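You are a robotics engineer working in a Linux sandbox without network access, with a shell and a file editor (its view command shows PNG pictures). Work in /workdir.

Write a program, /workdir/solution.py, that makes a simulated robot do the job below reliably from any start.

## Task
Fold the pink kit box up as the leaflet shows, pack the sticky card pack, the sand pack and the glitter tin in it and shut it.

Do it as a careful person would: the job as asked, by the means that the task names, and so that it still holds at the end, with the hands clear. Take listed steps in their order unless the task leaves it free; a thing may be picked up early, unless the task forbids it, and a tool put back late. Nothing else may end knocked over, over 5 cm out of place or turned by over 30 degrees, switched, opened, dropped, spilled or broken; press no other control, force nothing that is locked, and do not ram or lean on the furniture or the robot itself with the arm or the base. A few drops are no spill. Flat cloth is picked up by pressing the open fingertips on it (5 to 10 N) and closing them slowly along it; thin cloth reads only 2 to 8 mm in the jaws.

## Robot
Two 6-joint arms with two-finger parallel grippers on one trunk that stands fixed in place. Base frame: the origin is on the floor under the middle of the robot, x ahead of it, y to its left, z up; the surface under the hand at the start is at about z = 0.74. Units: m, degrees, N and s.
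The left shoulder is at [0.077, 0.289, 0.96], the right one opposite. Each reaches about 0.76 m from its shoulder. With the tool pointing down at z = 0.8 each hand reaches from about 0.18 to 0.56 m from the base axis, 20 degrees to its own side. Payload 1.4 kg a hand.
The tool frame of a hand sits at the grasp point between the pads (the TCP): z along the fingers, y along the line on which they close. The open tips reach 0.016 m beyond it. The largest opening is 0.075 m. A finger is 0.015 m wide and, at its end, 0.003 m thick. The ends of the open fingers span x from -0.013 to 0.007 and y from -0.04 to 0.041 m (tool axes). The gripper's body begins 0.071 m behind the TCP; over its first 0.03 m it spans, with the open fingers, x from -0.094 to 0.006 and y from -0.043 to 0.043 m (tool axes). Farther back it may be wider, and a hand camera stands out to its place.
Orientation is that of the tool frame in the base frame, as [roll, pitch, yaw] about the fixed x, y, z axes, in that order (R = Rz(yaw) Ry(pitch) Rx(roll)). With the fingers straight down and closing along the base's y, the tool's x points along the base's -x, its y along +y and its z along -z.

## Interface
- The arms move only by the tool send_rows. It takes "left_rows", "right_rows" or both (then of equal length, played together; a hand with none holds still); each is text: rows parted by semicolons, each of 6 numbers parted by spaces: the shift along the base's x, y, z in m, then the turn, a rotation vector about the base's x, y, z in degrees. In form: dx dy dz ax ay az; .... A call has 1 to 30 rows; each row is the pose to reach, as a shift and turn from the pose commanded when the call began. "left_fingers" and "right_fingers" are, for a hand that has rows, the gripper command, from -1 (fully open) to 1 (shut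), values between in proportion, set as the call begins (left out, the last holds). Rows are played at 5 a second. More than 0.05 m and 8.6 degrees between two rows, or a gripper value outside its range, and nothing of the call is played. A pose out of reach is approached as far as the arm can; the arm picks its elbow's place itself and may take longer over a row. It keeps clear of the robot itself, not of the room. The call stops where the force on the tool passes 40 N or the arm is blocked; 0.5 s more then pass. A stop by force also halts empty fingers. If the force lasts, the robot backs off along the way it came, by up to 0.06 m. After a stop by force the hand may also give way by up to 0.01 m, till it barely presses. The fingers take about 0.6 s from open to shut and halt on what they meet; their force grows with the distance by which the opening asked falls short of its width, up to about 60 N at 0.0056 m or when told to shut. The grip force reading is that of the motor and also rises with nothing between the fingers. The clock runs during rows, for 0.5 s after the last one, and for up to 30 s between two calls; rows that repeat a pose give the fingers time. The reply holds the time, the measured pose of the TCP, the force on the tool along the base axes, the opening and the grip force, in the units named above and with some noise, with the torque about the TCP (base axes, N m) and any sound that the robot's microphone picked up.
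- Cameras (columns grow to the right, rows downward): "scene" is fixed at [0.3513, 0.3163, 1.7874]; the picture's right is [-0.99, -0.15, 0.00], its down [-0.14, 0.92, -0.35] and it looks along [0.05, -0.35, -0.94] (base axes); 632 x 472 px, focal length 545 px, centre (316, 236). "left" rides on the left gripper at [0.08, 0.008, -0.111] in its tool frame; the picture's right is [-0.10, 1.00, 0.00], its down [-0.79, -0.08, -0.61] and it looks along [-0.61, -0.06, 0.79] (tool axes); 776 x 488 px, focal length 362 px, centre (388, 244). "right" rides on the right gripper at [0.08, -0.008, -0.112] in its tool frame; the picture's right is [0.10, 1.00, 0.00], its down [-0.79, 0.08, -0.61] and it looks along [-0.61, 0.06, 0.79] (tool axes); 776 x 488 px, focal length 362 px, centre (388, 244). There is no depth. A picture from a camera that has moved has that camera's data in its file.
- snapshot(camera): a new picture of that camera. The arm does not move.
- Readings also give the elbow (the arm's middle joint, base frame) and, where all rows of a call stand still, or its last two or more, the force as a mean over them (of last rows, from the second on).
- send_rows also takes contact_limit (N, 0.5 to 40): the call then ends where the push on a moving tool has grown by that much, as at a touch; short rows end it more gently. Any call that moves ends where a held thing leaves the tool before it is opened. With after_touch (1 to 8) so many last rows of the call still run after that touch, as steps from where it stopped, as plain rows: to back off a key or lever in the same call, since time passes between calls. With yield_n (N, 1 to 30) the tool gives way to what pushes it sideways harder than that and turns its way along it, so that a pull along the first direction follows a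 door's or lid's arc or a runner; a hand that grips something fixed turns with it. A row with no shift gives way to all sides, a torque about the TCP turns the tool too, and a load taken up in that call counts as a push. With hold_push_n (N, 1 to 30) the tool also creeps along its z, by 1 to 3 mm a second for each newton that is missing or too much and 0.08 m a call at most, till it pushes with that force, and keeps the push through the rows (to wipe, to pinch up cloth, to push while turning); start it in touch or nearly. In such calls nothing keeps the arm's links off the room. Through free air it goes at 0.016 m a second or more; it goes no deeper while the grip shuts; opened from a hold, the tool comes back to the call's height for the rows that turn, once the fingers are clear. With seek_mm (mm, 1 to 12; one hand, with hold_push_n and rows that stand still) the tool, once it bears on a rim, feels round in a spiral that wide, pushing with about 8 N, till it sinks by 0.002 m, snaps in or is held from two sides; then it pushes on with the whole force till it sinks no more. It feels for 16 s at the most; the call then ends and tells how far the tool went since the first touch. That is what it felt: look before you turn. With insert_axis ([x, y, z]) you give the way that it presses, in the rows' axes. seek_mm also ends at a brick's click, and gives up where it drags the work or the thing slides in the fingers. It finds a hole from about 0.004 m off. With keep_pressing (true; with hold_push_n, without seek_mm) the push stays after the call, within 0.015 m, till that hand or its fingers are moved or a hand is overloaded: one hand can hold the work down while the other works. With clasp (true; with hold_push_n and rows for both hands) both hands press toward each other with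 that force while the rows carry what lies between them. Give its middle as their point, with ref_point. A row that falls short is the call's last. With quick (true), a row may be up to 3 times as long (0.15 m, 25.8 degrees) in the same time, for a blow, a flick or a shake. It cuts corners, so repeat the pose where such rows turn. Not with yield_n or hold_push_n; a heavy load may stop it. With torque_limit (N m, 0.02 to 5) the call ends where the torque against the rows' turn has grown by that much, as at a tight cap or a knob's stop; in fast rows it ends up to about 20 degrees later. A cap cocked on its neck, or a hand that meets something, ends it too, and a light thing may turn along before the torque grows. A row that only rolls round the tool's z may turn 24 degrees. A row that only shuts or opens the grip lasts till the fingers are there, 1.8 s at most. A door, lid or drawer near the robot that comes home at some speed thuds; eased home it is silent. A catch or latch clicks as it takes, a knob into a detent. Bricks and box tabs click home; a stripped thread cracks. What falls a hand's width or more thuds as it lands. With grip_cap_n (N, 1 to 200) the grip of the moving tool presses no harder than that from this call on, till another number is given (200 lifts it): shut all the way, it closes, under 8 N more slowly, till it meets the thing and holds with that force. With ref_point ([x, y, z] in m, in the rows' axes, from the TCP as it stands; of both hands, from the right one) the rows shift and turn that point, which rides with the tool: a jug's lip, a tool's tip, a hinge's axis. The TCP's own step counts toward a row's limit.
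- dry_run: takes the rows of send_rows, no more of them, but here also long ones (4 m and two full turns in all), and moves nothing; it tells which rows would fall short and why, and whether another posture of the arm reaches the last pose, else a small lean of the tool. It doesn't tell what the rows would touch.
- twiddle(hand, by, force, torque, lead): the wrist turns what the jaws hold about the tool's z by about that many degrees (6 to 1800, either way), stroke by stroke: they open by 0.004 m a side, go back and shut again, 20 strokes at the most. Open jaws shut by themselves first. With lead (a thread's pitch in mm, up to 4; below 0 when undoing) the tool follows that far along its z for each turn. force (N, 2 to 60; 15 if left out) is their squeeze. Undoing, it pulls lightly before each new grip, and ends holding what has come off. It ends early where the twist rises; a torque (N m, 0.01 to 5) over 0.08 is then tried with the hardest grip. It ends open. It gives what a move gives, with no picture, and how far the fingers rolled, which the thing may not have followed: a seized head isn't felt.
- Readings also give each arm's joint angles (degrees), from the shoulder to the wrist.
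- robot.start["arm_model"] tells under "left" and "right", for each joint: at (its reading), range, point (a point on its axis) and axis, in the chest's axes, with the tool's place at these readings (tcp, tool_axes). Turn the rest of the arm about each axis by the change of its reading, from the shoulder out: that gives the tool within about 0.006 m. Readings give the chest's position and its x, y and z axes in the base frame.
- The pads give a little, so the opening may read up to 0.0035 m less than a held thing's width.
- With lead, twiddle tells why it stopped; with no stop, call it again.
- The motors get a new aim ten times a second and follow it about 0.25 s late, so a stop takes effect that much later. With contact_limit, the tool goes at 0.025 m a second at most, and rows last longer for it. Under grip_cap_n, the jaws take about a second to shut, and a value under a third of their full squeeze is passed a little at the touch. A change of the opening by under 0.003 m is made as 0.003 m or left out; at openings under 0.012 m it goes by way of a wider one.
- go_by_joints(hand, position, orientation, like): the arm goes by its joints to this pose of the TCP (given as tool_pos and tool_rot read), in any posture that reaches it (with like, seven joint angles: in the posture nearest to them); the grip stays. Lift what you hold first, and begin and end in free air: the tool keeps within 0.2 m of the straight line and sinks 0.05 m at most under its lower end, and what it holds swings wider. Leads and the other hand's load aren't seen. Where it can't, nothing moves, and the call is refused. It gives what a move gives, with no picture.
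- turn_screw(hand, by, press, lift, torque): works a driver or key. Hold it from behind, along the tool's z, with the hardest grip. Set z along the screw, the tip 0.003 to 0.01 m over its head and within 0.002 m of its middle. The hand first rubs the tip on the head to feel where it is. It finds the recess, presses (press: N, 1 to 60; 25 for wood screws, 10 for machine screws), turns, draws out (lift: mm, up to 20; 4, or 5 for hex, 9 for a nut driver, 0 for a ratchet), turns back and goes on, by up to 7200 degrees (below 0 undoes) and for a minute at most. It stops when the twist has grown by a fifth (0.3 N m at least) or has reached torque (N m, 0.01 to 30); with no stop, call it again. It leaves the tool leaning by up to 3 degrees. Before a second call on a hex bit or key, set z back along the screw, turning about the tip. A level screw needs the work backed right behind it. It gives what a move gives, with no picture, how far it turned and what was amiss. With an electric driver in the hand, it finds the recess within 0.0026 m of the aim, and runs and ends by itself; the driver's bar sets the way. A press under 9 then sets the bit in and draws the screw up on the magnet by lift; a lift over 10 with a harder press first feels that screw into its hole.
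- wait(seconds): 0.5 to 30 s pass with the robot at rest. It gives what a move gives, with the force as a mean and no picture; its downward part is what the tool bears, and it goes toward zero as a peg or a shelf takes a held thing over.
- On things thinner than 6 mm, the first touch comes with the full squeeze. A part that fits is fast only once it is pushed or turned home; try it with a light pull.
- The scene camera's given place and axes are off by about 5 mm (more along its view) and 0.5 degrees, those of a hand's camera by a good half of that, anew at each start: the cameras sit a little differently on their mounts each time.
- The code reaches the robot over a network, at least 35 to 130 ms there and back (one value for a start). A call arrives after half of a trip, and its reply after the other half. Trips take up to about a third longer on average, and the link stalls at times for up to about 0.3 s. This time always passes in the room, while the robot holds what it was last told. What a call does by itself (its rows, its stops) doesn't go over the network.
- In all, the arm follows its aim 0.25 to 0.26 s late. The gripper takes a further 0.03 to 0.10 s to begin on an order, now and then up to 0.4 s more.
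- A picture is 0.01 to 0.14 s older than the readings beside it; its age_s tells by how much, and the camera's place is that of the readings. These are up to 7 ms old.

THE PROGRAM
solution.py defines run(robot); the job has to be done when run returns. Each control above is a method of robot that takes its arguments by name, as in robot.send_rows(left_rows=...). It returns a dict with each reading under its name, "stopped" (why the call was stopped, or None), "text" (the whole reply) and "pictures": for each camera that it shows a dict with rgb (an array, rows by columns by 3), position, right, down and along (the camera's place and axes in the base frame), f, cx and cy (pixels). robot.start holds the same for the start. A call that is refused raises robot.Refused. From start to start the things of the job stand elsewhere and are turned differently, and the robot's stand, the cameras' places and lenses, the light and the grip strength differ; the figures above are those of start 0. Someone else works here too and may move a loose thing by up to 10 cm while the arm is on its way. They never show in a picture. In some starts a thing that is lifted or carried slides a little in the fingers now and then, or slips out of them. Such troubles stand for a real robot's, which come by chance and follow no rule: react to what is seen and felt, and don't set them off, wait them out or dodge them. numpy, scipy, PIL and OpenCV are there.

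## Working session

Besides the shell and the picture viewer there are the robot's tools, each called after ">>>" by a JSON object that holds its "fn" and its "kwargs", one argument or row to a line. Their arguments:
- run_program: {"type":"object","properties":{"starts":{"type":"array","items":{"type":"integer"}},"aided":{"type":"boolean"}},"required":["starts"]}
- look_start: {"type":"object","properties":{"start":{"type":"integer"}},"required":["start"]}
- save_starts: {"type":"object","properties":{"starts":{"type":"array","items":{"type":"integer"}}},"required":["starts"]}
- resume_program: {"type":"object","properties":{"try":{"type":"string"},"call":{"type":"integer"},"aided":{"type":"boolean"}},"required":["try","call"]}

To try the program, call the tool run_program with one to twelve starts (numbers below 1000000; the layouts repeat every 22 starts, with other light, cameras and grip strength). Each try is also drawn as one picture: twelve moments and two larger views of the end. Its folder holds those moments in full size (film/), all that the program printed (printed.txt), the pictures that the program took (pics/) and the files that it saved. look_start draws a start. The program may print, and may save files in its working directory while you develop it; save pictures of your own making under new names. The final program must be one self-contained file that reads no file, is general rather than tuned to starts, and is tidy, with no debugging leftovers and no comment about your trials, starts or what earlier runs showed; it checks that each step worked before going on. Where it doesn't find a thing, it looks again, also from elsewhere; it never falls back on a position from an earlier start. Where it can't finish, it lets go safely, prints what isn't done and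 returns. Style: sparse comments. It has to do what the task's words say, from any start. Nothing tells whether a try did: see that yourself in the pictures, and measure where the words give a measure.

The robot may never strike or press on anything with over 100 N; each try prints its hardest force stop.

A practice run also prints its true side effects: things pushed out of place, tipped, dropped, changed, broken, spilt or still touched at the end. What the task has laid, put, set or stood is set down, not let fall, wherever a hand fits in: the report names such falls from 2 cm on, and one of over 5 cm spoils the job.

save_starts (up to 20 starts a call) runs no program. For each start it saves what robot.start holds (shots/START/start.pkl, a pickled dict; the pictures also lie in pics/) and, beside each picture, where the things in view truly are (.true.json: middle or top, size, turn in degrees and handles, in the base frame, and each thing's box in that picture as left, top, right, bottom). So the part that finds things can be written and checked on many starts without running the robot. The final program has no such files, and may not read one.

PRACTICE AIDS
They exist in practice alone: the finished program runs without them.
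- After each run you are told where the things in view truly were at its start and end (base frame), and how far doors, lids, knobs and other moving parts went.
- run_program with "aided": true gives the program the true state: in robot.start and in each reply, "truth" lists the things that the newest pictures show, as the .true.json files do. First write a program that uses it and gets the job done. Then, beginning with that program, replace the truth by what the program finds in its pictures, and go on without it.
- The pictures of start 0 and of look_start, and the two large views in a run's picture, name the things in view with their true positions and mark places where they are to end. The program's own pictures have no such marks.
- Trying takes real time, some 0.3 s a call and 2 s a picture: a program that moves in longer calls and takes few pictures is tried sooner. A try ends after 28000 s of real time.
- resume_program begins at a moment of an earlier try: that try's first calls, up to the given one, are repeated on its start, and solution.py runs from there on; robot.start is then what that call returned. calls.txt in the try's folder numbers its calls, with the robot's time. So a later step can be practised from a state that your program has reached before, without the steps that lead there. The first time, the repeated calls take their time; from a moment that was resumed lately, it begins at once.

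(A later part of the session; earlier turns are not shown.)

```bash
cd /workdir && ls && wc -l src/*.py && cat src/h_pack.py
```

```text
__pycache__
blank.py
build.py
core.py
dev.py
dev_old.py
dev_v2.py
feas.py
film.py
kin.py
kit.py
mock.py
model.py
o.sh
old
pics
poses.py
r.sh
runs
shots
sm.py
solution.py
src
start0
steps.py
tmp
tools_m.py
vis.py
x.sh
   476 src/a_arm.py
   146 src/b_box.py
   267 src/c_eye.py
   165 src/d_poses.py
   162 src/e_sight.py
   214 src/f_bench.py
   571 src/g_fold.py
   277 src/h_pack.py
  2278 total


# Where the items wait, well clear of the table's edges, and their places in the box: x and y in mm, and their turn.
WAITING = list(product((.375, .43, .485, .54, .595), (.385, -.455)))
SLOTS = {CARDS: (-28, -16, 0), SAND: (41, 6, 90), TIN: (-26, 38, 0)}


def holding(place, spin, lean, tilt=0):
    """The fingers round an item that lies at x, y, its yaw and its floor."""
    x, y, yaw, floor = place
    return Aim([x, y, floor + .0045 + .003 * abs(sin(lean)) + .028 * abs(sin(tilt))],
               rot_z(yaw + spin) @ rot_x(tilt) @ rot_y(lean) @ frame(-UP, X))


def item_balls(name, place):
    """Balls of the item's height that fill it."""
    length, width, height = ITEMS[name][0]
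    reach = np.subtract([length, width], height) / (2.8 if name == TIN else 2)
    points = np.array(list(product(np.linspace(-1, 1, 6) * reach[0], np.linspace(-1, 1, 4) * reach[1], [height / 2])))
    return points @ rot_z(place[2]).T / 1000 + [*place[:2], place[3]]


class Job(Folder):
    """Moves the items, and takes the steps in their order."""

    def spot(self, name, view, centre, reach):
        """Notes an item's place if the view shows it plainly."""
        found = search_item(view, name, centre, reach)
        if found:
            inside = np.all(abs(self.box.local(np.r_[found[:2], TABLE])[:2]) < (76, 69))
            self.items[name] = (*found, TABLE + inside * CARD / 1000)
            self.seen.add(name)
            self.link.far = max(FAR, *[place[0] + .06 for place in self.items.values()])
        return bool(found)

    def peer(self, at):
        """A hand's picture of a place on the table."""
        arm, target, options = self.nearest(at), np.r_[at[:2], TABLE], []
        self.rest(self.other(arm))
        for distance, tilt, azimuth, roll in product((.24, .3), (0, 15, 30), (0, -60, 60, 180), (0, -50, 50, -100, 100)):
            aim = watching(arm.hand, target, distance, leaning(arm.hand, target, tilt, azimuth, roll))
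            ease = arm.ease([aim], 75, self.other(arm).body(), 0)
            if ease > 0:
                room_left = np.min(self.box.distance(arm.posed(aim, 75)[1]) - RADII)
                options.append((min(ease, 12, 400 * room_left) - tilt / 8 - 30 * distance - abs(roll) / 40, aim))
        if not options:
            raise Failed('no hand can look there')
        self.go(arm, best(options)[1], 75)
        arm.settle()
        return self.sight.view(arm)

    def nearest(self, at):
        return self.left if at[1] > -.05 else self.right

    def guesses(self, name):
        """Where to look for an item: at its last place, where the scene camera glimpses it, and all over the table."""
        last = self.items.get(name)
        if last:
            yield last
        for pose in (self.resting, self.aside):
            for arm in self.arms:
                self.go(arm, pose(arm))
            if at := search_item(self.sight.view(), name, (.44, 0), (.26, .56), hidden=.7):
                yield at
        yield from sorted(product((.3, .43, .56), np.arange(-.5, .45, .15)),
                          key=lambda at: norm(np.subtract(at, (last or (.4, .2))[:2])))

    def locate(self, name):
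        """Finds an item, and ends with a close look straight at it."""
        self.seen.discard(name)
        for at in self.guesses(name):
            with suppress(Failed):
                for _ in range(3):
                    view, aimed = self.peer(at), np.array(at[:2])
                    at = search_item(view, name, aimed, .16, hidden=.7)
                    if at is None:
                        break
                    if norm(at[:2] - aimed) < .06 and self.spot(name, view, at, .02):
                        return
        raise Failed('the %s isn\'t seen' % name)

    def clearance(self, name, points, radii):
        """How far these balls keep from the box and the other items."""
        gaps = [np.min(cdist(points, item_balls(other, place)) - radii[:, None]) - .009
                for other, place in self.items.items() if other != name]
        return min(gaps + [np.min(self.box.distance(points) - radii) if self.angle('left side') > 30 else 1])

    def item_route(self, name, arm, grasp, goal):
        """Places that carry the item to its goal as low as it can go, with their merit."""
        start, found = np.array(self.items[name]), (-np.inf, None)
        vias = [(start + goal)[:2] / 2] + [self.box.at((x, y, 0))[:2] for x, y in product((145, -145), (30, 120))]
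        for via, pace in product(vias, (1, .4, 2.5)):
            legs = np.cumsum([0, norm(via - start[:2]), norm(goal[:2] - via)])
            merit, route = -15 * legs[2], []
            for t in np.linspace(0, 1, int(legs[2] / .025 + abs(goal[2] - start[2]) / 20) + 3):
                place = np.array([*(np.interp(t * legs[2], legs, each) for each in zip(start, via, goal)),
                                  start[2] + (goal[2] - start[2]) * t ** pace, TABLE])
                for lift in (.03, .062, .1, .14, .18, None):
                    if lift is None or merit - 100 * lift < found[0]:
                        break
                    aim = holding(place + [0, 0, 0, lift], *grasp)
                    if arm.ease([aim], ITEMS[name][0][1], least=0) > 0 and self.clearance(
                            name, np.vstack([arm.posed(aim, ITEMS[name][0][1])[1], item_balls(name, place + [0, 0, 0, lift])]),
                            np.r_[RADII, [.009] * 24]) > .009:
                        route.append(place + [0, 0, 0, lift])
                        break
                if not route or norm(route[-1][:3] - place[:3]) > 0:
                    break
            else:
                route = np.array(route)
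                route[:, 3] = np.max([np.r_[route[1:, 3], 0], route[:, 3], np.r_[0, route[:-1, 3]]], 0)
                found = best([found, (merit - 100 * (route[:, 3].max() - TABLE), route)])
        return found

    def transfer_plan(self, name, goals):
        """The best hand, grasp and route that take the item to one of the goals."""
        place, width = self.items[name], ITEMS[name][0][1]
        options = []
        for arm, spin, lean, tilt in product(
                self.arms, range(0, 360, 30 if name == TIN else 180), (0, 12, 24, 36, 48, -12), (0, 10, -10)):
            pick = holding(place, spin, lean, tilt)
            ease = min(arm.ease([pick, pick.lifted(35)], width + 18, least=0), 12)
            if ease <= 0:
                continue
            ease = min(ease, 8 + 1000 * self.clearance(name, arm.posed(pick, width + 14)[1], RADII))
            for merit, (x, y, yaw, floor) in goals:
                for change in np.arange(-270, 271, 30) if yaw is None else (yaw - place[2]) % 180 + np.array([-360, -180, 0, 180]):
                    goal = np.array([x, y, place[2] + change, floor])
                    put = holding(goal, spin, lean)
                    value = merit - abs(lean) / 8 - abs(tilt) / 2 - abs(change) / 50
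                    if abs(change) <= 270 and (end := arm.ease([put, put.lifted(60)], width, least=0)) > 0:
                        end = min(end, 8 + 1000 * self.clearance(name, arm.posed(put, width + 7)[1], RADII))
                        options.append((value + min(ease, end), arm, (spin, lean), tilt, goal))
        for _, arm, grasp, tilt, goal in ranked(options)[:12]:
            route = self.item_route(name, arm, grasp, goal)[1]
            if route is not None:
                return arm, grasp, tilt, goal, route
        return None

    def transfer(self, name, arm, grasp, tilt, goal, route):
        width, place = ITEMS[name][0][1], self.items[name]
        self.rest(self.other(arm))
        self.go(arm, holding(route[0], *grasp, tilt).lifted(15), min(75, width + 24))
        arm.settle()
        shown = self.spot(name, self.sight.view(arm), place[:2], .12)
        self.seen.discard(name)
        if shown:
            now = np.array(self.items[name])
            now[2] = place[2] + (name != TIN) * wrap(2 * (now[2] - place[2])) / 2
            if norm((now - place)[:2]) > .02 or abs(now[2] - place[2]) > 12:
                raise Failed('the %s has been moved' % name)
            place = now
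        elif place[3] == TABLE:
            raise Failed('the %s has gone from its place' % name)
        pick = holding(place, *grasp, tilt)
        arm.move(pick.lifted(26), grip=min(75, width + 18))
        arm.settle()
        arm.move(pick, step=.012)
        arm.grip(0, grip_cap_n=14)
        self.pinch(arm, width - 6, width + 5)
        way = [pick.lifted(15), *[holding(each, *grasp) for each in route]]
        try:
            arm.move(*way, step=.03, holding=True)
        except Slipped:
            self.items[name] = (*arm.where()[:2], goal[2], goal[3])
            raise
        except Failed:
            arm.move(*way[np.argmin([norm(aim.p - arm.where()) for aim in way])::-1], pick, step=.03)
            raise
        self.items[name] = tuple(goal)
        put = holding(goal, *grasp)
        arm.settle()
        arm.move(put.lifted(8), step=.015, holding=True)
        arm.settle()
        arm.move(put.lifted(-1), step=.004)
        arm.grip(width + 7, grip_cap_n=200)
        arm.move(put.lifted(60))

    def in_the_way(self):
        return [name for name in ITEMS if name not in self.seen
                or ZONE[0, 1] - .06 < self.items[name][1] < ZONE[1, 1] + .06]

    def park(self, name):
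        here, others = self.items[name][:2], [place[:2] for other, place in self.items.items() if other != name]
        plan = self.transfer_plan(name, [
            (-10 * norm(np.subtract(at, here)) - 25 * at[0], (*at, None, TABLE)) for at in WAITING
            if at[1] * here[1] > -.02 and all(norm(np.subtract(at, each)) > .1 for each in others)])
        if plan is None:
            return self.draw(name)
        self.transfer(name, *plan)

    def draw(self, name):
        """Slides an item that no hand can grip towards the middle of a hand's reach, under a fingertip."""
        x, y, yaw, floor = self.items[name]
        arm, top = self.nearest((x, y)), np.array([x, y, floor + ITEMS[name][0][2] / 1000])
        way = unit([.42 - x, .36 * SIDE[arm.hand] - y, 0])
        ease, axes = self.dragging(arm, [top, top + way * .09], (0, -50, 50, -100, 100))
        if ease < -4 or floor > TABLE:
            raise Failed('no hand can take the %s' % name)
        self.seen.discard(name)
        self.go(arm, Aim(top, axes).lifted(50), 0)
        start = self.land(arm, Aim(top, axes))
        arm.move(start.pressing(6), start.moved(way * .09, 3 * way - 6 * UP), start.moved(way * .09), step=.012)
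        arm.move(arm.aim.lifted(50))
        self.items[name] = (*(top + way * .07)[:2], yaw, floor)

    def clear_table(self):
        name = self.in_the_way()[0]
        self.locate(name)
        if name in self.in_the_way():
            self.park(name)

    def unpacked(self):
        def packed(name):
            corners = self.box.local(footprint(name, *self.items[name][:3]))[:, :2]
            return np.all(corners > (-71, -52)) and np.all(corners < (71, 66))
        return [name for name in SLOTS if name not in self.seen or not packed(name)]

    def pack(self):
        name = self.unpacked()[0]
        self.bring(MIDDLE)
        self.locate(name)
        if name not in self.unpacked():
            return
        x, y, yaw = SLOTS[name]
        plan = self.transfer_plan(name, [(0, (*self.box.at((x, y, 0))[:2], None if name == TIN else self.box.yaw() + yaw,
                                              TABLE + CARD / 1000))])
        if plan is None:
            return self.park(name)
        self.transfer(name, *plan)

    def steps(self):
        """Each step: what it does, what is left of it, and how many tries it has."""
        return [
            ('put the items out of the way', self.clear_table, self.in_the_way, 14),
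            ('fold the sides', self.fold_sides, self.open_sides, 9),
            ('fold the ears', self.fold_ears, self.open_ears, 9),
            ('roll the front wall in', self.fold_front, lambda: not self.front_locked(), 9),
            ('press its tabs home', self.press_tabs, lambda: not self.tabs_home(), 4),
            ('raise the back wall', self.raise_back, lambda: self.angle('back wall') < 20, 3),
            ('fold the wings', self.fold_wings, self.open_wings, 6),
            ('fold the flap', self.fold_flap, self.flap_open, 3),
            ('pack the items', self.pack, self.unpacked, 14),
            ('shut the lid', self.shut, lambda: not self.tucked(), 6),
            ('press the lid home', self.press_lid, lambda: not self.lid_home(), 5)]

    def attempt(self, step):
        try:
            step()
        except Exception as trouble:
            print('Trouble:', trouble)
            self.let_go()
        self.inspect()

    def work(self, steps):
        """Takes the steps off the list as they get done."""
        while steps:
            _, step, left, tries = steps[0]
            for _ in range(tries):
                if left():
                    self.attempt(step)
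            if left():
                raise Failed('the step doesn\'t succeed')
            steps.pop(0)


def run(robot):
    job = Job(robot)
    steps = job.steps()
    try:
        job.survey()
        job.work(steps)
    except Exception as trouble:
        print('Stopped:', trouble)
        with suppress(robot.Refused):
            job.let_go()
    print('Not done: ' + ', '.join(name for name, *_ in steps) if steps else 'The box is folded, packed and shut.')
```

```bash
cd /workdir && cat src/f_bench.py
```

```text
# The part of the table that the box may sweep, and the places for the work on it.
ZONE = np.array([[.15, -.36], [.61, .29]])
MIDDLE = (.415, -.015, 180)
WING_PLACE = {-1: (.48, -.01, 148), 1: (.49, .06, 172)}


def zoned(box, corners):
    """The box shifted by the least into the zone."""
    points = (box.centre + corners @ box.R.T)[:, :2]
    shift = (ZONE[0] - points.min(0)).clip(min=0) + (ZONE[1] - points.max(0)).clip(max=0)
    return Box(box.centre + np.r_[shift, 0], box.R, box.angles)


class Bench:
    """The arms at the table: their ways through free air, their looks and their touches."""

    def __init__(self, robot):
        self.link = Link(robot)
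        self.arms = self.left, self.right = self.link.arms
        self.sight = Sight(self.link, self.arms)
        self.box, self.otherwise, self.fast, self.pressed = None, [], set(), False
        self.items, self.seen, self.missed, self.blocking = {}, set(), [], []
        self.random = np.random.default_rng(0)

    def other(self, arm):
        return self.left if arm is self.right else self.right

    def resting(self, arm):
        axes = frame([.13, -.4 * SIDE[arm.hand], -.9], np.array([-.3, SIDE[arm.hand], 0]))
        return Aim([.33, .3 * SIDE[arm.hand], .95], axes, point=ZERO)

    def aside(self, arm):
        return Aim([.25, .52 * SIDE[arm.hand], .97], DOWN, point=ZERO)

    def way(self, arm, aim, gap):
        """Joint angles that lead to the aim clear of everything."""
        beside, ends = self.other(arm).body(), [arm.wanted, arm.solve(aim)]

        def clearances(q):
            points = arm.body(q, gap)
            box = np.min(self.box.distance(points) - RADII) if self.box else 1
            return points, np.array([room(points, self.link.far) + .01, np.min(points[:, 2] - RADII) - TABLE - .015,
                                     apart(points, beside) - .015, box])
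        tight = [clearances(q) for q in ends]

        @cache
        def clear(a, b):
            number = int(abs(nodes[b] - nodes[a]).max() / 2) + 2
            for t in self.random.permutation(number + 1) / number:
                points, gaps = clearances(nodes[a] + (nodes[b] - nodes[a]) * t)
                need = np.min([least - .002 + .12 * norm(points - at)[:FINGERS].min() for at, least in tight], 0)
                if np.any(gaps < need.clip(max=.014)):
                    return False
            return True
        vias = [self.resting(arm), self.aside(arm)]
        for end in (arm.aim, aim):
            vias += [end.lifted(40), end.lifted(90), end.back(45), end.back(45).lifted(60)]
            vias += [Aim(np.r_[end.p[:2] * part + arm_base(arm.hand)[:2] * (1 - part), z],
                         leaning(arm.hand, end.p, 25, 0, 0)) for part, z in product((.75, 1), (.9, 1))]
        nodes = ends + [q for q in map(arm.joints_for, vias) if within_limits(q)]
        others = range(2, len(nodes))
        routes = [(0, *middle, 1) for number in range(4) for middle in permutations(others, number)]
        lengths = cdist(nodes, nodes) + 15
        for route in sorted(routes, key=lambda route: lengths[route[:-1], route[1:]].sum()):
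            if all(map(clear, route, route[1:])):
                return [nodes[k] for k in route[1:]]
        raise Failed('the %s hand has no free way' % arm.hand)

    def go(self, arm, aim, grip=None):
        arm.follow(self.way(arm, aim, max(arm.gap(), grip or 0)), aim, grip, grip_cap_n=200)

    def rest(self, *arms):
        for arm in arms:
            if norm(arm.aim.tcp() - self.resting(arm).p) > .03:
                self.go(arm, self.resting(arm))
            if arm.adrift:
                self.link.anchor(arm)
                arm.forget()

    def expect(self, angles, *otherwise):
        """Notes how creases should stand now, and how else they may."""
        self.otherwise += [*otherwise, {crease: self.box.angles[crease] for crease in angles}]
        self.box = self.box.bent(angles)

    def look(self, *arms, moved=4):
        """Finds the box again in these hands' pictures, of which the first counts most; None is the scene camera."""
        views = [self.sight.view(arm) for arm in arms]
        box = self.sight.find(self.box, views, self.otherwise, self.fast, moved)
        if box is None and None not in arms:
            box = self.sight.find(self.box, views + [self.sight.view()], self.otherwise, self.fast, 10)
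        if box is None:
            raise Failed('the box isn\'t seen')
        self.box = box

    def inspect(self):
        try:
            self.rest(*self.arms)
            self.look(None, *self.arms, moved=8)
        except Failed:
            self.let_go()
            for arm in self.arms:
                self.go(arm, self.aside(arm))
            self.look(None, moved=10)
        self.otherwise.clear()

    def reach(self, arm, pose, grip=None):
        """Goes to a pose near the box and looks from there; follows the box if it has been moved."""
        helping = [self.other(arm)] * self.near_box(self.other(arm))
        for _ in range(3):
            self.go(arm, pose(), grip)
            self.look(arm, *helping)
            if norm(pose().p - arm.aim.p) < .02:
                return
        raise Failed('the box doesn\'t stay in its place')

    def land(self, arm, aim):
        """Lowers the fingers till they bear on what lies about at the aim; gives the aim at that height."""
        arm.move(aim.lifted(6))
        arm.settle()
        arm.move(aim.lifted(-3.5), step=.003)
        for _ in range(5):
            height = arm.where()[2]
            if height - arm.aim.p[2] > .0016:
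                return aim.lifted((height - aim.p[2]) * 1000 + .3)
            arm.move(arm.aim.lifted(-2))
        raise Failed('there is nothing under the fingers')

    def pinch(self, arm, least=1, most=5):
        arm.grip(0)
        if not least < arm.gap() < most:
            raise Failed('the %s hand missed its grip' % arm.hand)

    def release(self, arm, gap=26, back=55):
        arm.move(arm.aim.moved())
        arm.grip(gap, grip_cap_n=200)
        arm.move(arm.aim.back(back))

    def near_box(self, arm):
        return bool(self.box and np.min(self.box.distance(arm.body()) - RADII) < .02)

    def let_go(self):
        """Takes both hands off whatever they touch."""
        for arm in self.arms:
            with suppress(Failed):
                arm.forget()
                if self.near_box(arm) or arm.aim.p[2] < TABLE + .06:
                    arm.move(arm.aim)
                    arm.grip(min(75, arm.gap() + 22), grip_cap_n=200)
                    arm.move(max([arm.aim.back(50), arm.aim.back(30).lifted(35), arm.aim.lifted(50)],
                                 key=lambda aim: arm.ease([aim]) > -3))
        for arm in self.arms:
            with suppress(Failed):
                self.rest(arm)

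    def find_blank(self):
        middle = Box.lying(.42, -.03, 0)
        for arm in (None, *self.arms):
            if arm:
                self.go(arm, self.resting(arm))
            view = self.sight.view(arm)
            box = search_box(view, middle, .24, range(0, 360, 5))
            box = fit_box(box, [view], np.r_[8, 8, FIXED[2:5], 4, FIXED[6:]], [np.repeat([5, 1.5 if arm else .3], 3)])[0]
            if share(box, [view]) > .5:
                self.box = box.level()
                self.sight.place_blank(self.box)
                self.sight.learn(view)
                return view
        raise Failed('the blank isn\'t seen')

    def viewpoints(self, arm, number):
        """Poses that show the blank, with joint angles as unlike as can be."""
        options, beside = [], self.other(arm).body()
        for x, y, distance, tilt, azimuth, roll in self.random.uniform(
                [-50, -80, .2, 0, -100, -100], [50, 170, .36, 55, 100, 100], (500, 6)):
            target = self.box.at((x, y, 0))
            aim = watching(arm.hand, target, distance, leaning(arm.hand, target, tilt, azimuth, roll))
            q, points = arm.posed(aim, 75)
            if (arm.ease([aim], 75, beside) > 8 and np.min(points[:, 2] - RADII) > TABLE + .055
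                    and points[len(HAND) - 1, 2] > TABLE + .62 * distance):
                options.append((q, aim))
        chosen = [max(options, key=lambda option: option[1].p[2] - .2 * option[1].R[2, 2])]
        while len(chosen) < number:
            chosen.append(max(options, key=lambda option: min(norm((option[0] - q) * [2, 2, 2, 1, 1, .6]) for q, _ in chosen)))
        return [aim for _, aim in chosen]

    def survey(self):
        for arm in self.arms:
            self.go(arm, self.aside(arm), 75)
        for arm in self.arms:
            self.sight.view(arm)
        self.find_blank()
        for arm in self.arms:
            views, learned = [], 0
            for aim in self.viewpoints(arm, 11):
                with suppress(Failed):
                    self.go(arm, aim)
                    arm.settle()
                    views.append(self.sight.view(arm))
                    if self.sight.learn(views[-1]):
                        learned += 1
                        if not self.sight.knows_scene():
                            self.sight.learn(self.sight.view())
                    else:
                        self.go(arm, self.aside(arm))
                        self.find_blank()
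                if learned == 7:
                    break
            if learned < 4:
                raise Failed('the %s hand\'s camera doesn\'t show the blank' % arm.hand)
            self.sight.learn_mount(arm, views)
            self.box = self.sight.blank(self.sight.state)
            self.go(arm, self.aside(arm))
```

```bash
cd /workdir && cat src/a_arm.py
```

```text
"""Folds the kit box, packs it and shuts it."""
import re
from collections import Counter, namedtuple
from contextlib import suppress
from functools import cache
from heapq import heappop, heappush
from itertools import count, groupby, permutations, product, takewhile

import cv2
import numpy as np
from scipy.spatial.distance import cdist
from scipy.spatial.transform import Rotation

TABLE = 0.74
STAND, FAR = 0.172, 0.69
X, Y, UP = np.eye(3)
ZERO = np.zeros(3)
DOWN = np.diag([-1., 1, -1])
TIP = np.array([.0015, 0, .014])
SIDE = {'left': 1, 'right': -1}
LIMITS = np.array([[-148, 173], [-88, 118], [16, 175], [-88, 88], [2, 178], [-118, 118.]])
STIFFNESS = np.array([4.4, 7.1, 4.4, .39, .33, .18])
FRICTION = np.array([.08, .24, .14, .45, .55, .62])
FLEX = np.array([.01, .028, .01, .44, .43, .1])
FLANGE = np.array([[0, 0, 1.], [0, 1, 0], [-1, 0, 0]])
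# An arm's errors: joint offsets, base shift, base tilt, link lengths, sag, camera shift, camera turn.
ERROR_MEAN = np.r_[0, .65, -.1, 0, 0, 0, 0, 0, -3.3, 0, -1, -1.7, -1.4, -.5, 0, .28, .05, .44, .43, 0, np.zeros(6)]
ERROR_SD = np.r_[1, .5, .5, 2, 2, 2.5, 10, 6, 3, .15, .2, .8, .8, .6, .01, .1, .1, .15, .15, .05, [1.9] * 3, [.25] * 3]


class Failed(Exception):
    pass


class Slipped(Failed):
    pass


def sin(a):
    return np.sin(np.radians(a))


def cos(a):
    return np.cos(np.radians(a))


def atan2(y, x):
    return np.degrees(np.arctan2(y, x))


def wrap(a):
    return (a + 180) % 360 - 180


def norm(v):
    return np.sqrt(np.sum(np.square(v), -1))


def unit(v):
    return np.asarray(v, float) / (norm(v)[..., None] + 1e-12)


def dot(a, b):
    return np.sum(a * b, -1)


def turn(v):
    return cv2.Rodrigues(np.radians(np.asarray(v, float)))[0]


def turn_of(R):
    return np.degrees(Rotation.from_matrix(R).as_rotvec())


def rot_x(a):
    return turn([a, 0, 0])


def rot_y(a):
    return turn([0, a, 0])


def rot_z(a):
    return turn([0, 0, a])


def frame(z, x):
    """Tool axes with the fingers along z and the camera's side towards x."""
    z = unit(z)
    x = unit(x - np.dot(x, z) * z)
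    return np.array([x, np.cross(z, x), z]).T


def pad(sign, gap):
    """The tip of one finger, in the tool's axes."""
    return TIP + Y * np.sign(sign) * gap / 2000


def arm_base(hand):
    return np.array([.06, .3 * SIDE[hand], .96])


def chain(hand, q, link=ZERO):
    """The joints' points and axes, and the tool's pose."""
    s, base = SIDE[hand], arm_base(hand)
    R0 = rot_z(-s * q[0])
    shoulder = base + R0[:, 0] * .02
    R1 = R0 @ rot_y(q[1])
    elbow = shoulder + R1[:, 2] * (.264 + link[0])
    R2 = R1 @ rot_y(q[2] - 90)
    fore = elbow + R2 @ [.245 + link[1], 0, .06 + .24 * link[1]]
    R3 = R2 @ rot_y(q[3])
    wrist = fore + R3[:, 0] * (.074 + link[2])
    R4 = R3 @ rot_z(s * (q[4] - 90))
    R5 = R4 @ rot_x(-s * q[5])
    points = np.array([base, shoulder, elbow, fore, wrist, wrist])
    axes = np.array([-s * UP, R0[:, 1], R0[:, 1], R0[:, 1], s * R3[:, 2], -s * R4[:, 0]])
    return points, axes, wrist + R5 @ [.1663, 0, -.044], R5 @ FLANGE


def inverse(hand, p, R):
    s = SIDE[hand]
    w = p - .1663 * R[:, 2] - .044 * R[:, 0] - arm_base(hand)
    yaw = atan2(w[1], w[0])
    z = rot_z(-yaw) @ R[:, 2]
    pitch, swing = atan2(-z[2], z[0]), atan2(z[1], np.hypot(z[0], z[2]))
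    M = (rot_z(yaw) @ rot_y(pitch) @ rot_z(swing)).T @ R @ FLANGE.T
    r, u = np.hypot(w[0], w[1]) - .02 - .074 * cos(pitch), w[2] + .074 * sin(pitch)
    upper, fore = .264, np.hypot(.245, .06)
    c = (r * r + u * u - upper ** 2 - fore ** 2) / (2 * upper * fore)
    if abs(c) > 1:
        return None
    bend = np.degrees(np.arccos(c))
    shoulder = atan2(r, u) - atan2(fore * sin(bend), upper + fore * c)
    elbow = bend + atan2(.06, .245)
    return np.array([-s * yaw, shoulder, elbow, pitch - shoulder - elbow + 90, 90 + s * swing,
                     -s * atan2(M[2, 1], M[1, 1])])


def within_limits(q):
    return q is not None and np.all(q > LIMITS[:, 0]) and np.all(q < LIMITS[:, 1])


def levers(hand, q, point):
    """The joints' torques for each newton at a point of the tool."""
    points, axes, p, R = chain(hand, q)
    return np.cross(axes, p + R @ point - points)


def gravity(hand, q):
    P, A, p, R = chain(hand, q)
    masses = [(1.47, (P[1] + P[2]) / 2), (.98, (P[2] + P[3]) / 2),
              (.47, P[3] + (P[4] - P[3]) * .676 + SIDE[hand] * A[4] * .03),
              (.4, P[4] + R[:, 2] * .01), (.7, p - R @ [.035, 0, .09])]
    torque = np.zeros(6)
    for j, (mass, centre) in enumerate(masses, 2):
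        d = centre - P[:j]
        torque[:j] -= 9.81 * mass * (A[:j, 0] * d[:, 1] - A[:j, 1] * d[:, 0])
    return torque / [1, 10, 5, 1, 1, 1]


def true_pose(hand, q, error):
    p, R = chain(hand, q + error[:6] + error[14:20] * gravity(hand, q), error[11:14] / 1000)[2:]
    tilt = turn([error[9], error[10], 0])
    return arm_base(hand) + tilt @ (p - arm_base(hand)) + error[6:9] / 1000, tilt @ R


def camera_mount(hand, error):
    s = SIDE[hand]
    axes = frame([-.6088, -.0596 * s, .791], np.array([-.0974 * s, .9952, 0]))
    return np.array([.0803, .0078 * s, -.1119]) + error[20:23] / 1000, turn(error[23:26]) @ axes


def camera_pose(hand, q, error):
    (p, R), (at, axes) = true_pose(hand, q, error), camera_mount(hand, error)
    return p + R @ at, R @ axes


def hand_balls():
    """Balls that fill a hand: x, y, z, radius, and the finger that each moves with."""
    balls = []
    for z, r in ((12.5, 3.5), (6, 3.5), (-1, 4), (-9, 4.5), (-19, 6), (-32, 8), (-46, 11), (-60, 12)):
        edge = np.interp(z, [-71, -55, 9, 15], [-80, -60, -13, -5])
        for x in np.linspace(edge + r, 7 - r, 2 + int((7 - edge - 2 * r) / (1.7 * r))):
            balls += [(x, s * (r - 2 * (r < 5)), z, r, s) for s in (1, -1)]
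    balls += [(x, y, -86, 18, 0) for x in np.linspace(-79, -9, 4) for y in np.linspace(-30, 30, 4)]
    balls += [(-44, 0, z, 35, 0) for z in (-115, -150, -190)]
    balls += [(20, 0, -128, 10, 0), (38, 0, -128, 10, 0), (56, 0, -126, 10, 0), (86, 0, -119, 28, 0)]
    return np.array(balls) / [1000, 1000, 1000, 1000, 1]


HAND = hand_balls()
FINGERS = int(np.sum(HAND[:, 4] != 0))
RADII = np.r_[HAND[:, 3], [.036] * 3, [.046] * 12]


def body(hand, q, p, R, gap):
    """The middles of the balls that fill the hand and the arm."""
    joints, axes = chain(hand, q)[:2]
    t = np.linspace(0, 1, 6)[:, None]
    forearm = turn(axes[2] * 13.8) @ unit(joints[2] - joints[3]) * .21
    wrist = joints[4] + np.outer([0, 0, .74], joints[3] - joints[4]) + np.outer([0, .07, .03], axes[4] * SIDE[hand])
    return np.vstack([p + (HAND[:, :3] + np.outer(HAND[:, 4], Y) * gap / 2000) @ R.T, wrist,
                      joints[3] + forearm * t, joints[2] + (joints[1] - joints[2]) * t])


def apart(one, other):
    return np.min(cdist(one, other) - RADII[:, None] - RADII)


def between(shapes, others):
    return min(map(apart, shapes, others))


def room(points, far):
    """How far the hand and the forearm keep from the robot's stand, its trunk and the leaflet's end of the table."""
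    x, y, z = points[:-6].T
    stand = np.maximum(x - STAND, z - .92)
    trunk = np.maximum(x - .14, abs(y) - .16)
    return np.min(np.min([stand, trunk, far - x + .6 * (z - TABLE)], 0) - RADII[:-6])


class Aim:
    """A pose for a point of the tool, and the force and torque that it is to exert there."""

    def __init__(self, p, R, force=ZERO, point=TIP, torque=ZERO):
        self.p, self.R, self.point = np.array(p, float), R, np.array(point, float)
        self.force, self.torque = np.array(force, float), np.array(torque, float)

    def tcp(self):
        return self.p - self.R @ self.point

    def moved(self, shift=ZERO, force=ZERO):
        return Aim(self.p + shift, self.R, force, self.point)

    def lifted(self, mm):
        return self.moved(UP * mm / 1000)

    def back(self, mm):
        return self.moved(-self.R[:, 2] * mm / 1000)

    def pressing(self, newtons):
        return self.moved(force=-UP * newtons)

    def towards(self, end, rows):
        p, v = self.tcp() + self.R @ end.point, turn_of(end.R @ self.R.T)
        return [Aim(p + (end.p - p) * t, turn(v * t) @ self.R, self.force + (end.force - self.force) * t, end.point,
                    self.torque + (end.torque - self.torque) * t) for t in np.arange(1, rows + 1) / rows]


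class Arm:
    """Works in true poses, and leads the soft joints by their friction and their load."""

    def __init__(self, link, hand):
        self.link, self.hand = link, hand
        self.error = ERROR_MEAN.copy()
        self.command, self.adrift = self.reading(), False
        self.forget()

    def forget(self):
        self.wanted, self.lead = self.joints(), np.zeros(6)
        self.aim = Aim(*true_pose(self.hand, self.wanted, self.error), point=ZERO)

    def reading(self):
        last = self.link.last
        return (np.array(last[self.hand + '_tool_pos'], float),
                Rotation.from_euler('xyz', last[self.hand + '_tool_rot'], degrees=True).as_matrix())

    def joints(self):
        coarse = np.delete(self.link.last[self.hand + '_joint angles'], 2)
        fine = inverse(self.hand, *self.reading())
        return fine if fine is not None and abs(fine - coarse).max() < 1 else coarse

    def gap(self):
        return self.link.last[self.hand + '_finger_gap'] * 1000

    def force(self):
        """The force that the tool exerts, from how far the joints trail their command."""
        q, commanded = self.joints(), inverse(self.hand, *self.command)
        if commanded is None:
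            return ZERO
        A = levers(self.hand, q, self.aim.point) / (STIFFNESS * FRICTION)[:, None]
        return np.linalg.lstsq(A, (commanded - q - self.lead) / FRICTION, rcond=None)[0]

    def flexed(self, touching=False):
        q = self.joints()
        if touching or norm(self.aim.force) > 1:
            return q - FLEX * (levers(self.hand, q, self.aim.point) @ self.force())
        return q

    def where(self):
        p, R = true_pose(self.hand, self.flexed(True), self.error)
        return p + R @ self.aim.point

    def take_aim(self, aim):
        """Goes on from this aim, where the tool already is."""
        self.aim, self.wanted = aim, self.solve(aim)

    def body(self, q=None, gap=None):
        q = self.flexed() if q is None else q
        return body(self.hand, q, *true_pose(self.hand, q, self.error), self.gap() if gap is None else gap)

    def joints_for(self, aim, rounds=3):
        p, R = aim.tcp(), aim.R
        for _ in range(rounds):
            q = inverse(self.hand, p, R)
            if q is None:
                return None
            at, axes = true_pose(self.hand, q, self.error)
            p, R = p + aim.tcp() - at, aim.R @ axes.T @ R
        return inverse(self.hand, p, R)

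    def solve(self, aim):
        q = self.joints_for(aim, 2)
        if not within_limits(q):
            self.forget()
            raise Failed('a pose is out of the %s hand\'s reach' % self.hand)
        return q

    def posed(self, aim, gap=30):
        q = self.joints_for(aim, 1)
        return (None, None) if q is None else (q, body(self.hand, q, aim.tcp(), aim.R, gap))

    def ease(self, aims, gap=30, beside=None, least=-5):
        """How well the poses keep from the joints' limits, the room and the other arm; under 0 they fail."""
        worst = 99
        for aim in aims:
            q, points = self.posed(aim, gap)
            if q is None:
                return -99
            worst = min(worst, np.min(q - LIMITS[:, 0]) - 2, np.min(LIMITS[:, 1] - q) - 2, (q[2] - 14) ** 2 / 70 - 3,
                        500 * room(points, self.link.far), 1000 * np.min((points[:, 2] - RADII)[FINGERS:] - TABLE),
                        99 if beside is None else 500 * apart(points, beside) - 5)
            if worst < least:
                break
        return worst

    def led(self, q, aim):
        """The joint angles to command for the aim's force."""
        torque = levers(self.hand, q, aim.point) @ aim.force + chain(self.hand, q)[1] @ aim.torque
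        return q + torque * (1 / STIFFNESS + FLEX)

    def loaded(self, q, aim):
        return chain(self.hand, self.led(q, aim) + self.lead)[2:]

    def shapes(self, aim, gap):
        """The arm's balls as they truly stand, and as the robot reckons them when it keeps its arms apart."""
        q, points = self.posed(aim, gap)
        return points, body(self.hand, self.led(q, aim), *chain(self.hand, self.led(q, aim))[2:], gap)

    def rows_to(self, end, step):
        start = self.aim
        rows = max(norm(end.p - start.tcp() - start.R @ end.point) / step, norm(end.tcp() - start.tcp()) / .04,
                   norm(turn_of(end.R @ start.R.T)) / 6.5, abs(self.solve(end) - self.wanted).max() / 7,
                   norm(end.force - start.force) / 5)
        return max(1, int(np.ceil(rows - 1e-3)))

    def plan(self, end, rows):
        poses = []
        for self.aim in self.aim.towards(end, rows):
            q = self.solve(self.aim)
            self.lead = np.clip(self.lead + 2 * (q - self.wanted), -FRICTION, FRICTION)
            self.wanted = q
            poses.append(self.loaded(q, self.aim))
        return poses

    def move(self, *aims, step=.04, grip=None, **options):
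        poses = [pose for aim in aims for pose in self.plan(aim, self.rows_to(aim, step))]
        self.link.play({self: poses}, {self: grip}, **options)

    def settle(self):
        bias = np.zeros(6)
        for _ in range(2):
            miss = self.wanted - self.joints()
            if norm(np.radians(miss) @ levers(self.hand, self.wanted, self.aim.point)) < .0007:
                break
            off = abs(miss) > .3 * FRICTION
            same = off & (self.lead * miss > .9 * FRICTION * abs(miss))
            bias += np.clip(miss, -FRICTION, FRICTION) * same
            self.lead = np.where(off, FRICTION * np.sign(miss), self.lead)
            self.link.play({self: [self.loaded(self.wanted + bias, self.aim)]})

    def grip(self, gap, **options):
        self.link.play({self: [self.command] * 3}, {self: gap}, **options)

    def follow(self, route, aim, grip=None, **options):
        poses = []
        for q in route:
            start, self.wanted = self.wanted, q
            self.lead = np.clip(2 * (q - start), -FRICTION, FRICTION)
            reach = norm(chain(self.hand, q)[2] - chain(self.hand, start)[2])
            rows = int(max(abs(q - start).max() / 6.5, reach / .04)) + 1
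            poses += poses[-1:] + [chain(self.hand, start + (q - start) * t + self.lead)[2:]
                                   for t in np.arange(1, rows + 1) / rows]
        self.aim = aim
        self.link.play({self: poses}, {self: grip}, **options)


class Link:
    """Sends commanded poses to the robot as rows."""

    def __init__(self, robot):
        self.robot, self.last, self.sounds, self.far = robot, robot.start, '', FAR
        self.arms = [Arm(self, hand) for hand in SIDE]

    def wait(self, seconds):
        self.heard(self.robot.wait(seconds=seconds))

    def heard(self, reply):
        self.last = reply
        self.sounds += str(reply.get('heard') or '')

    def play(self, paths, grips=None, holding=False, **options):
        """Unless the hand is to be holding something, it goes on where a thing leaves the fingers."""
        paths = {arm: self.divided([arm.command] + path) for arm, path in paths.items()}
        while any(paths.values()):
            number = min(30, max(map(len, paths.values())))
            call, ends = dict(options), {}
            for arm, path in paths.items():
                part = (path + (path[-1:] or [arm.command]) * number)[:number]
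                p0, R0 = arm.command
                call[arm.hand + '_rows'] = '; '.join(
                    '%.5f %.5f %.5f %.3f %.3f %.3f' % (*(p - p0), *turn_of(R @ R0.T)) for p, R in part)
                if (grips or {}).get(arm) is not None:
                    call[arm.hand + '_fingers'] = float(np.clip(1 - grips[arm] / 37.5, -1, 1))
                ends[arm] = part[-1]
            reply = self.robot.send_rows(**call)
            for arm in ends:
                arm.command = ends[arm]
            self.heard(reply)
            stopped = self.last['stopped'] or ''
            if not stopped and 'short by' not in self.last['text']:
                paths = {arm: path[number:] for arm, path in paths.items()}
                continue
            # A stop makes the measured pose the commanded one, for both hands.
            row = re.search(r'row (\d+)', stopped)
            if 'left the tool' in stopped and row and not holding:
                paths = {arm: self.divided([arm.reading()] + (paths.get(arm, [])[int(row.group(1)):] or [arm.command]))
                         for arm in self.arms}
                for arm in self.arms:
                    arm.command = arm.reading()
                continue
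            for arm in self.arms if stopped else paths:
                arm.command = arm.reading()
                arm.adrift = True
                if not stopped:
                    self.anchor(arm)
                arm.forget()
            raise (Slipped if 'left the tool' in stopped else Failed)(stopped or 'the arm fell short of a pose')

    def anchor(self, arm):
        """Makes the commanded pose known again."""
        p, R = arm.reading()
        with suppress(self.robot.Refused):
            self.heard(self.robot.go_by_joints(
                hand=arm.hand, position=list(p + UP * .01), orientation=list(self.last[arm.hand + '_tool_rot']),
                like=list(self.last[arm.hand + '_joint angles'])))
            arm.command, arm.adrift = (p + UP * .01, R), False

    @staticmethod
    def divided(poses):
        out = []
        for (p0, R0), (p1, R1) in zip(poses, poses[1:]):
            v = turn_of(R1 @ R0.T)
            rows = int(max(norm(p1 - p0) / .048, norm(v) / 8.3)) + 1
            out += [(p0 + (p1 - p0) * k / rows, turn(v * k / rows) @ R0) for k in range(1, rows + 1)]
        return out

    def together(self, arms, stages, step=.04):
        """Moves the arms in step; each stage has an aim for each."""
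        paths = {arm: [] for arm in arms}
        for aims in stages:
            rows = max(arm.rows_to(aim, step) for arm, aim in zip(arms, aims))
            for arm, aim in zip(arms, aims):
                paths[arm] += arm.plan(aim, rows)
        self.play(paths)
```

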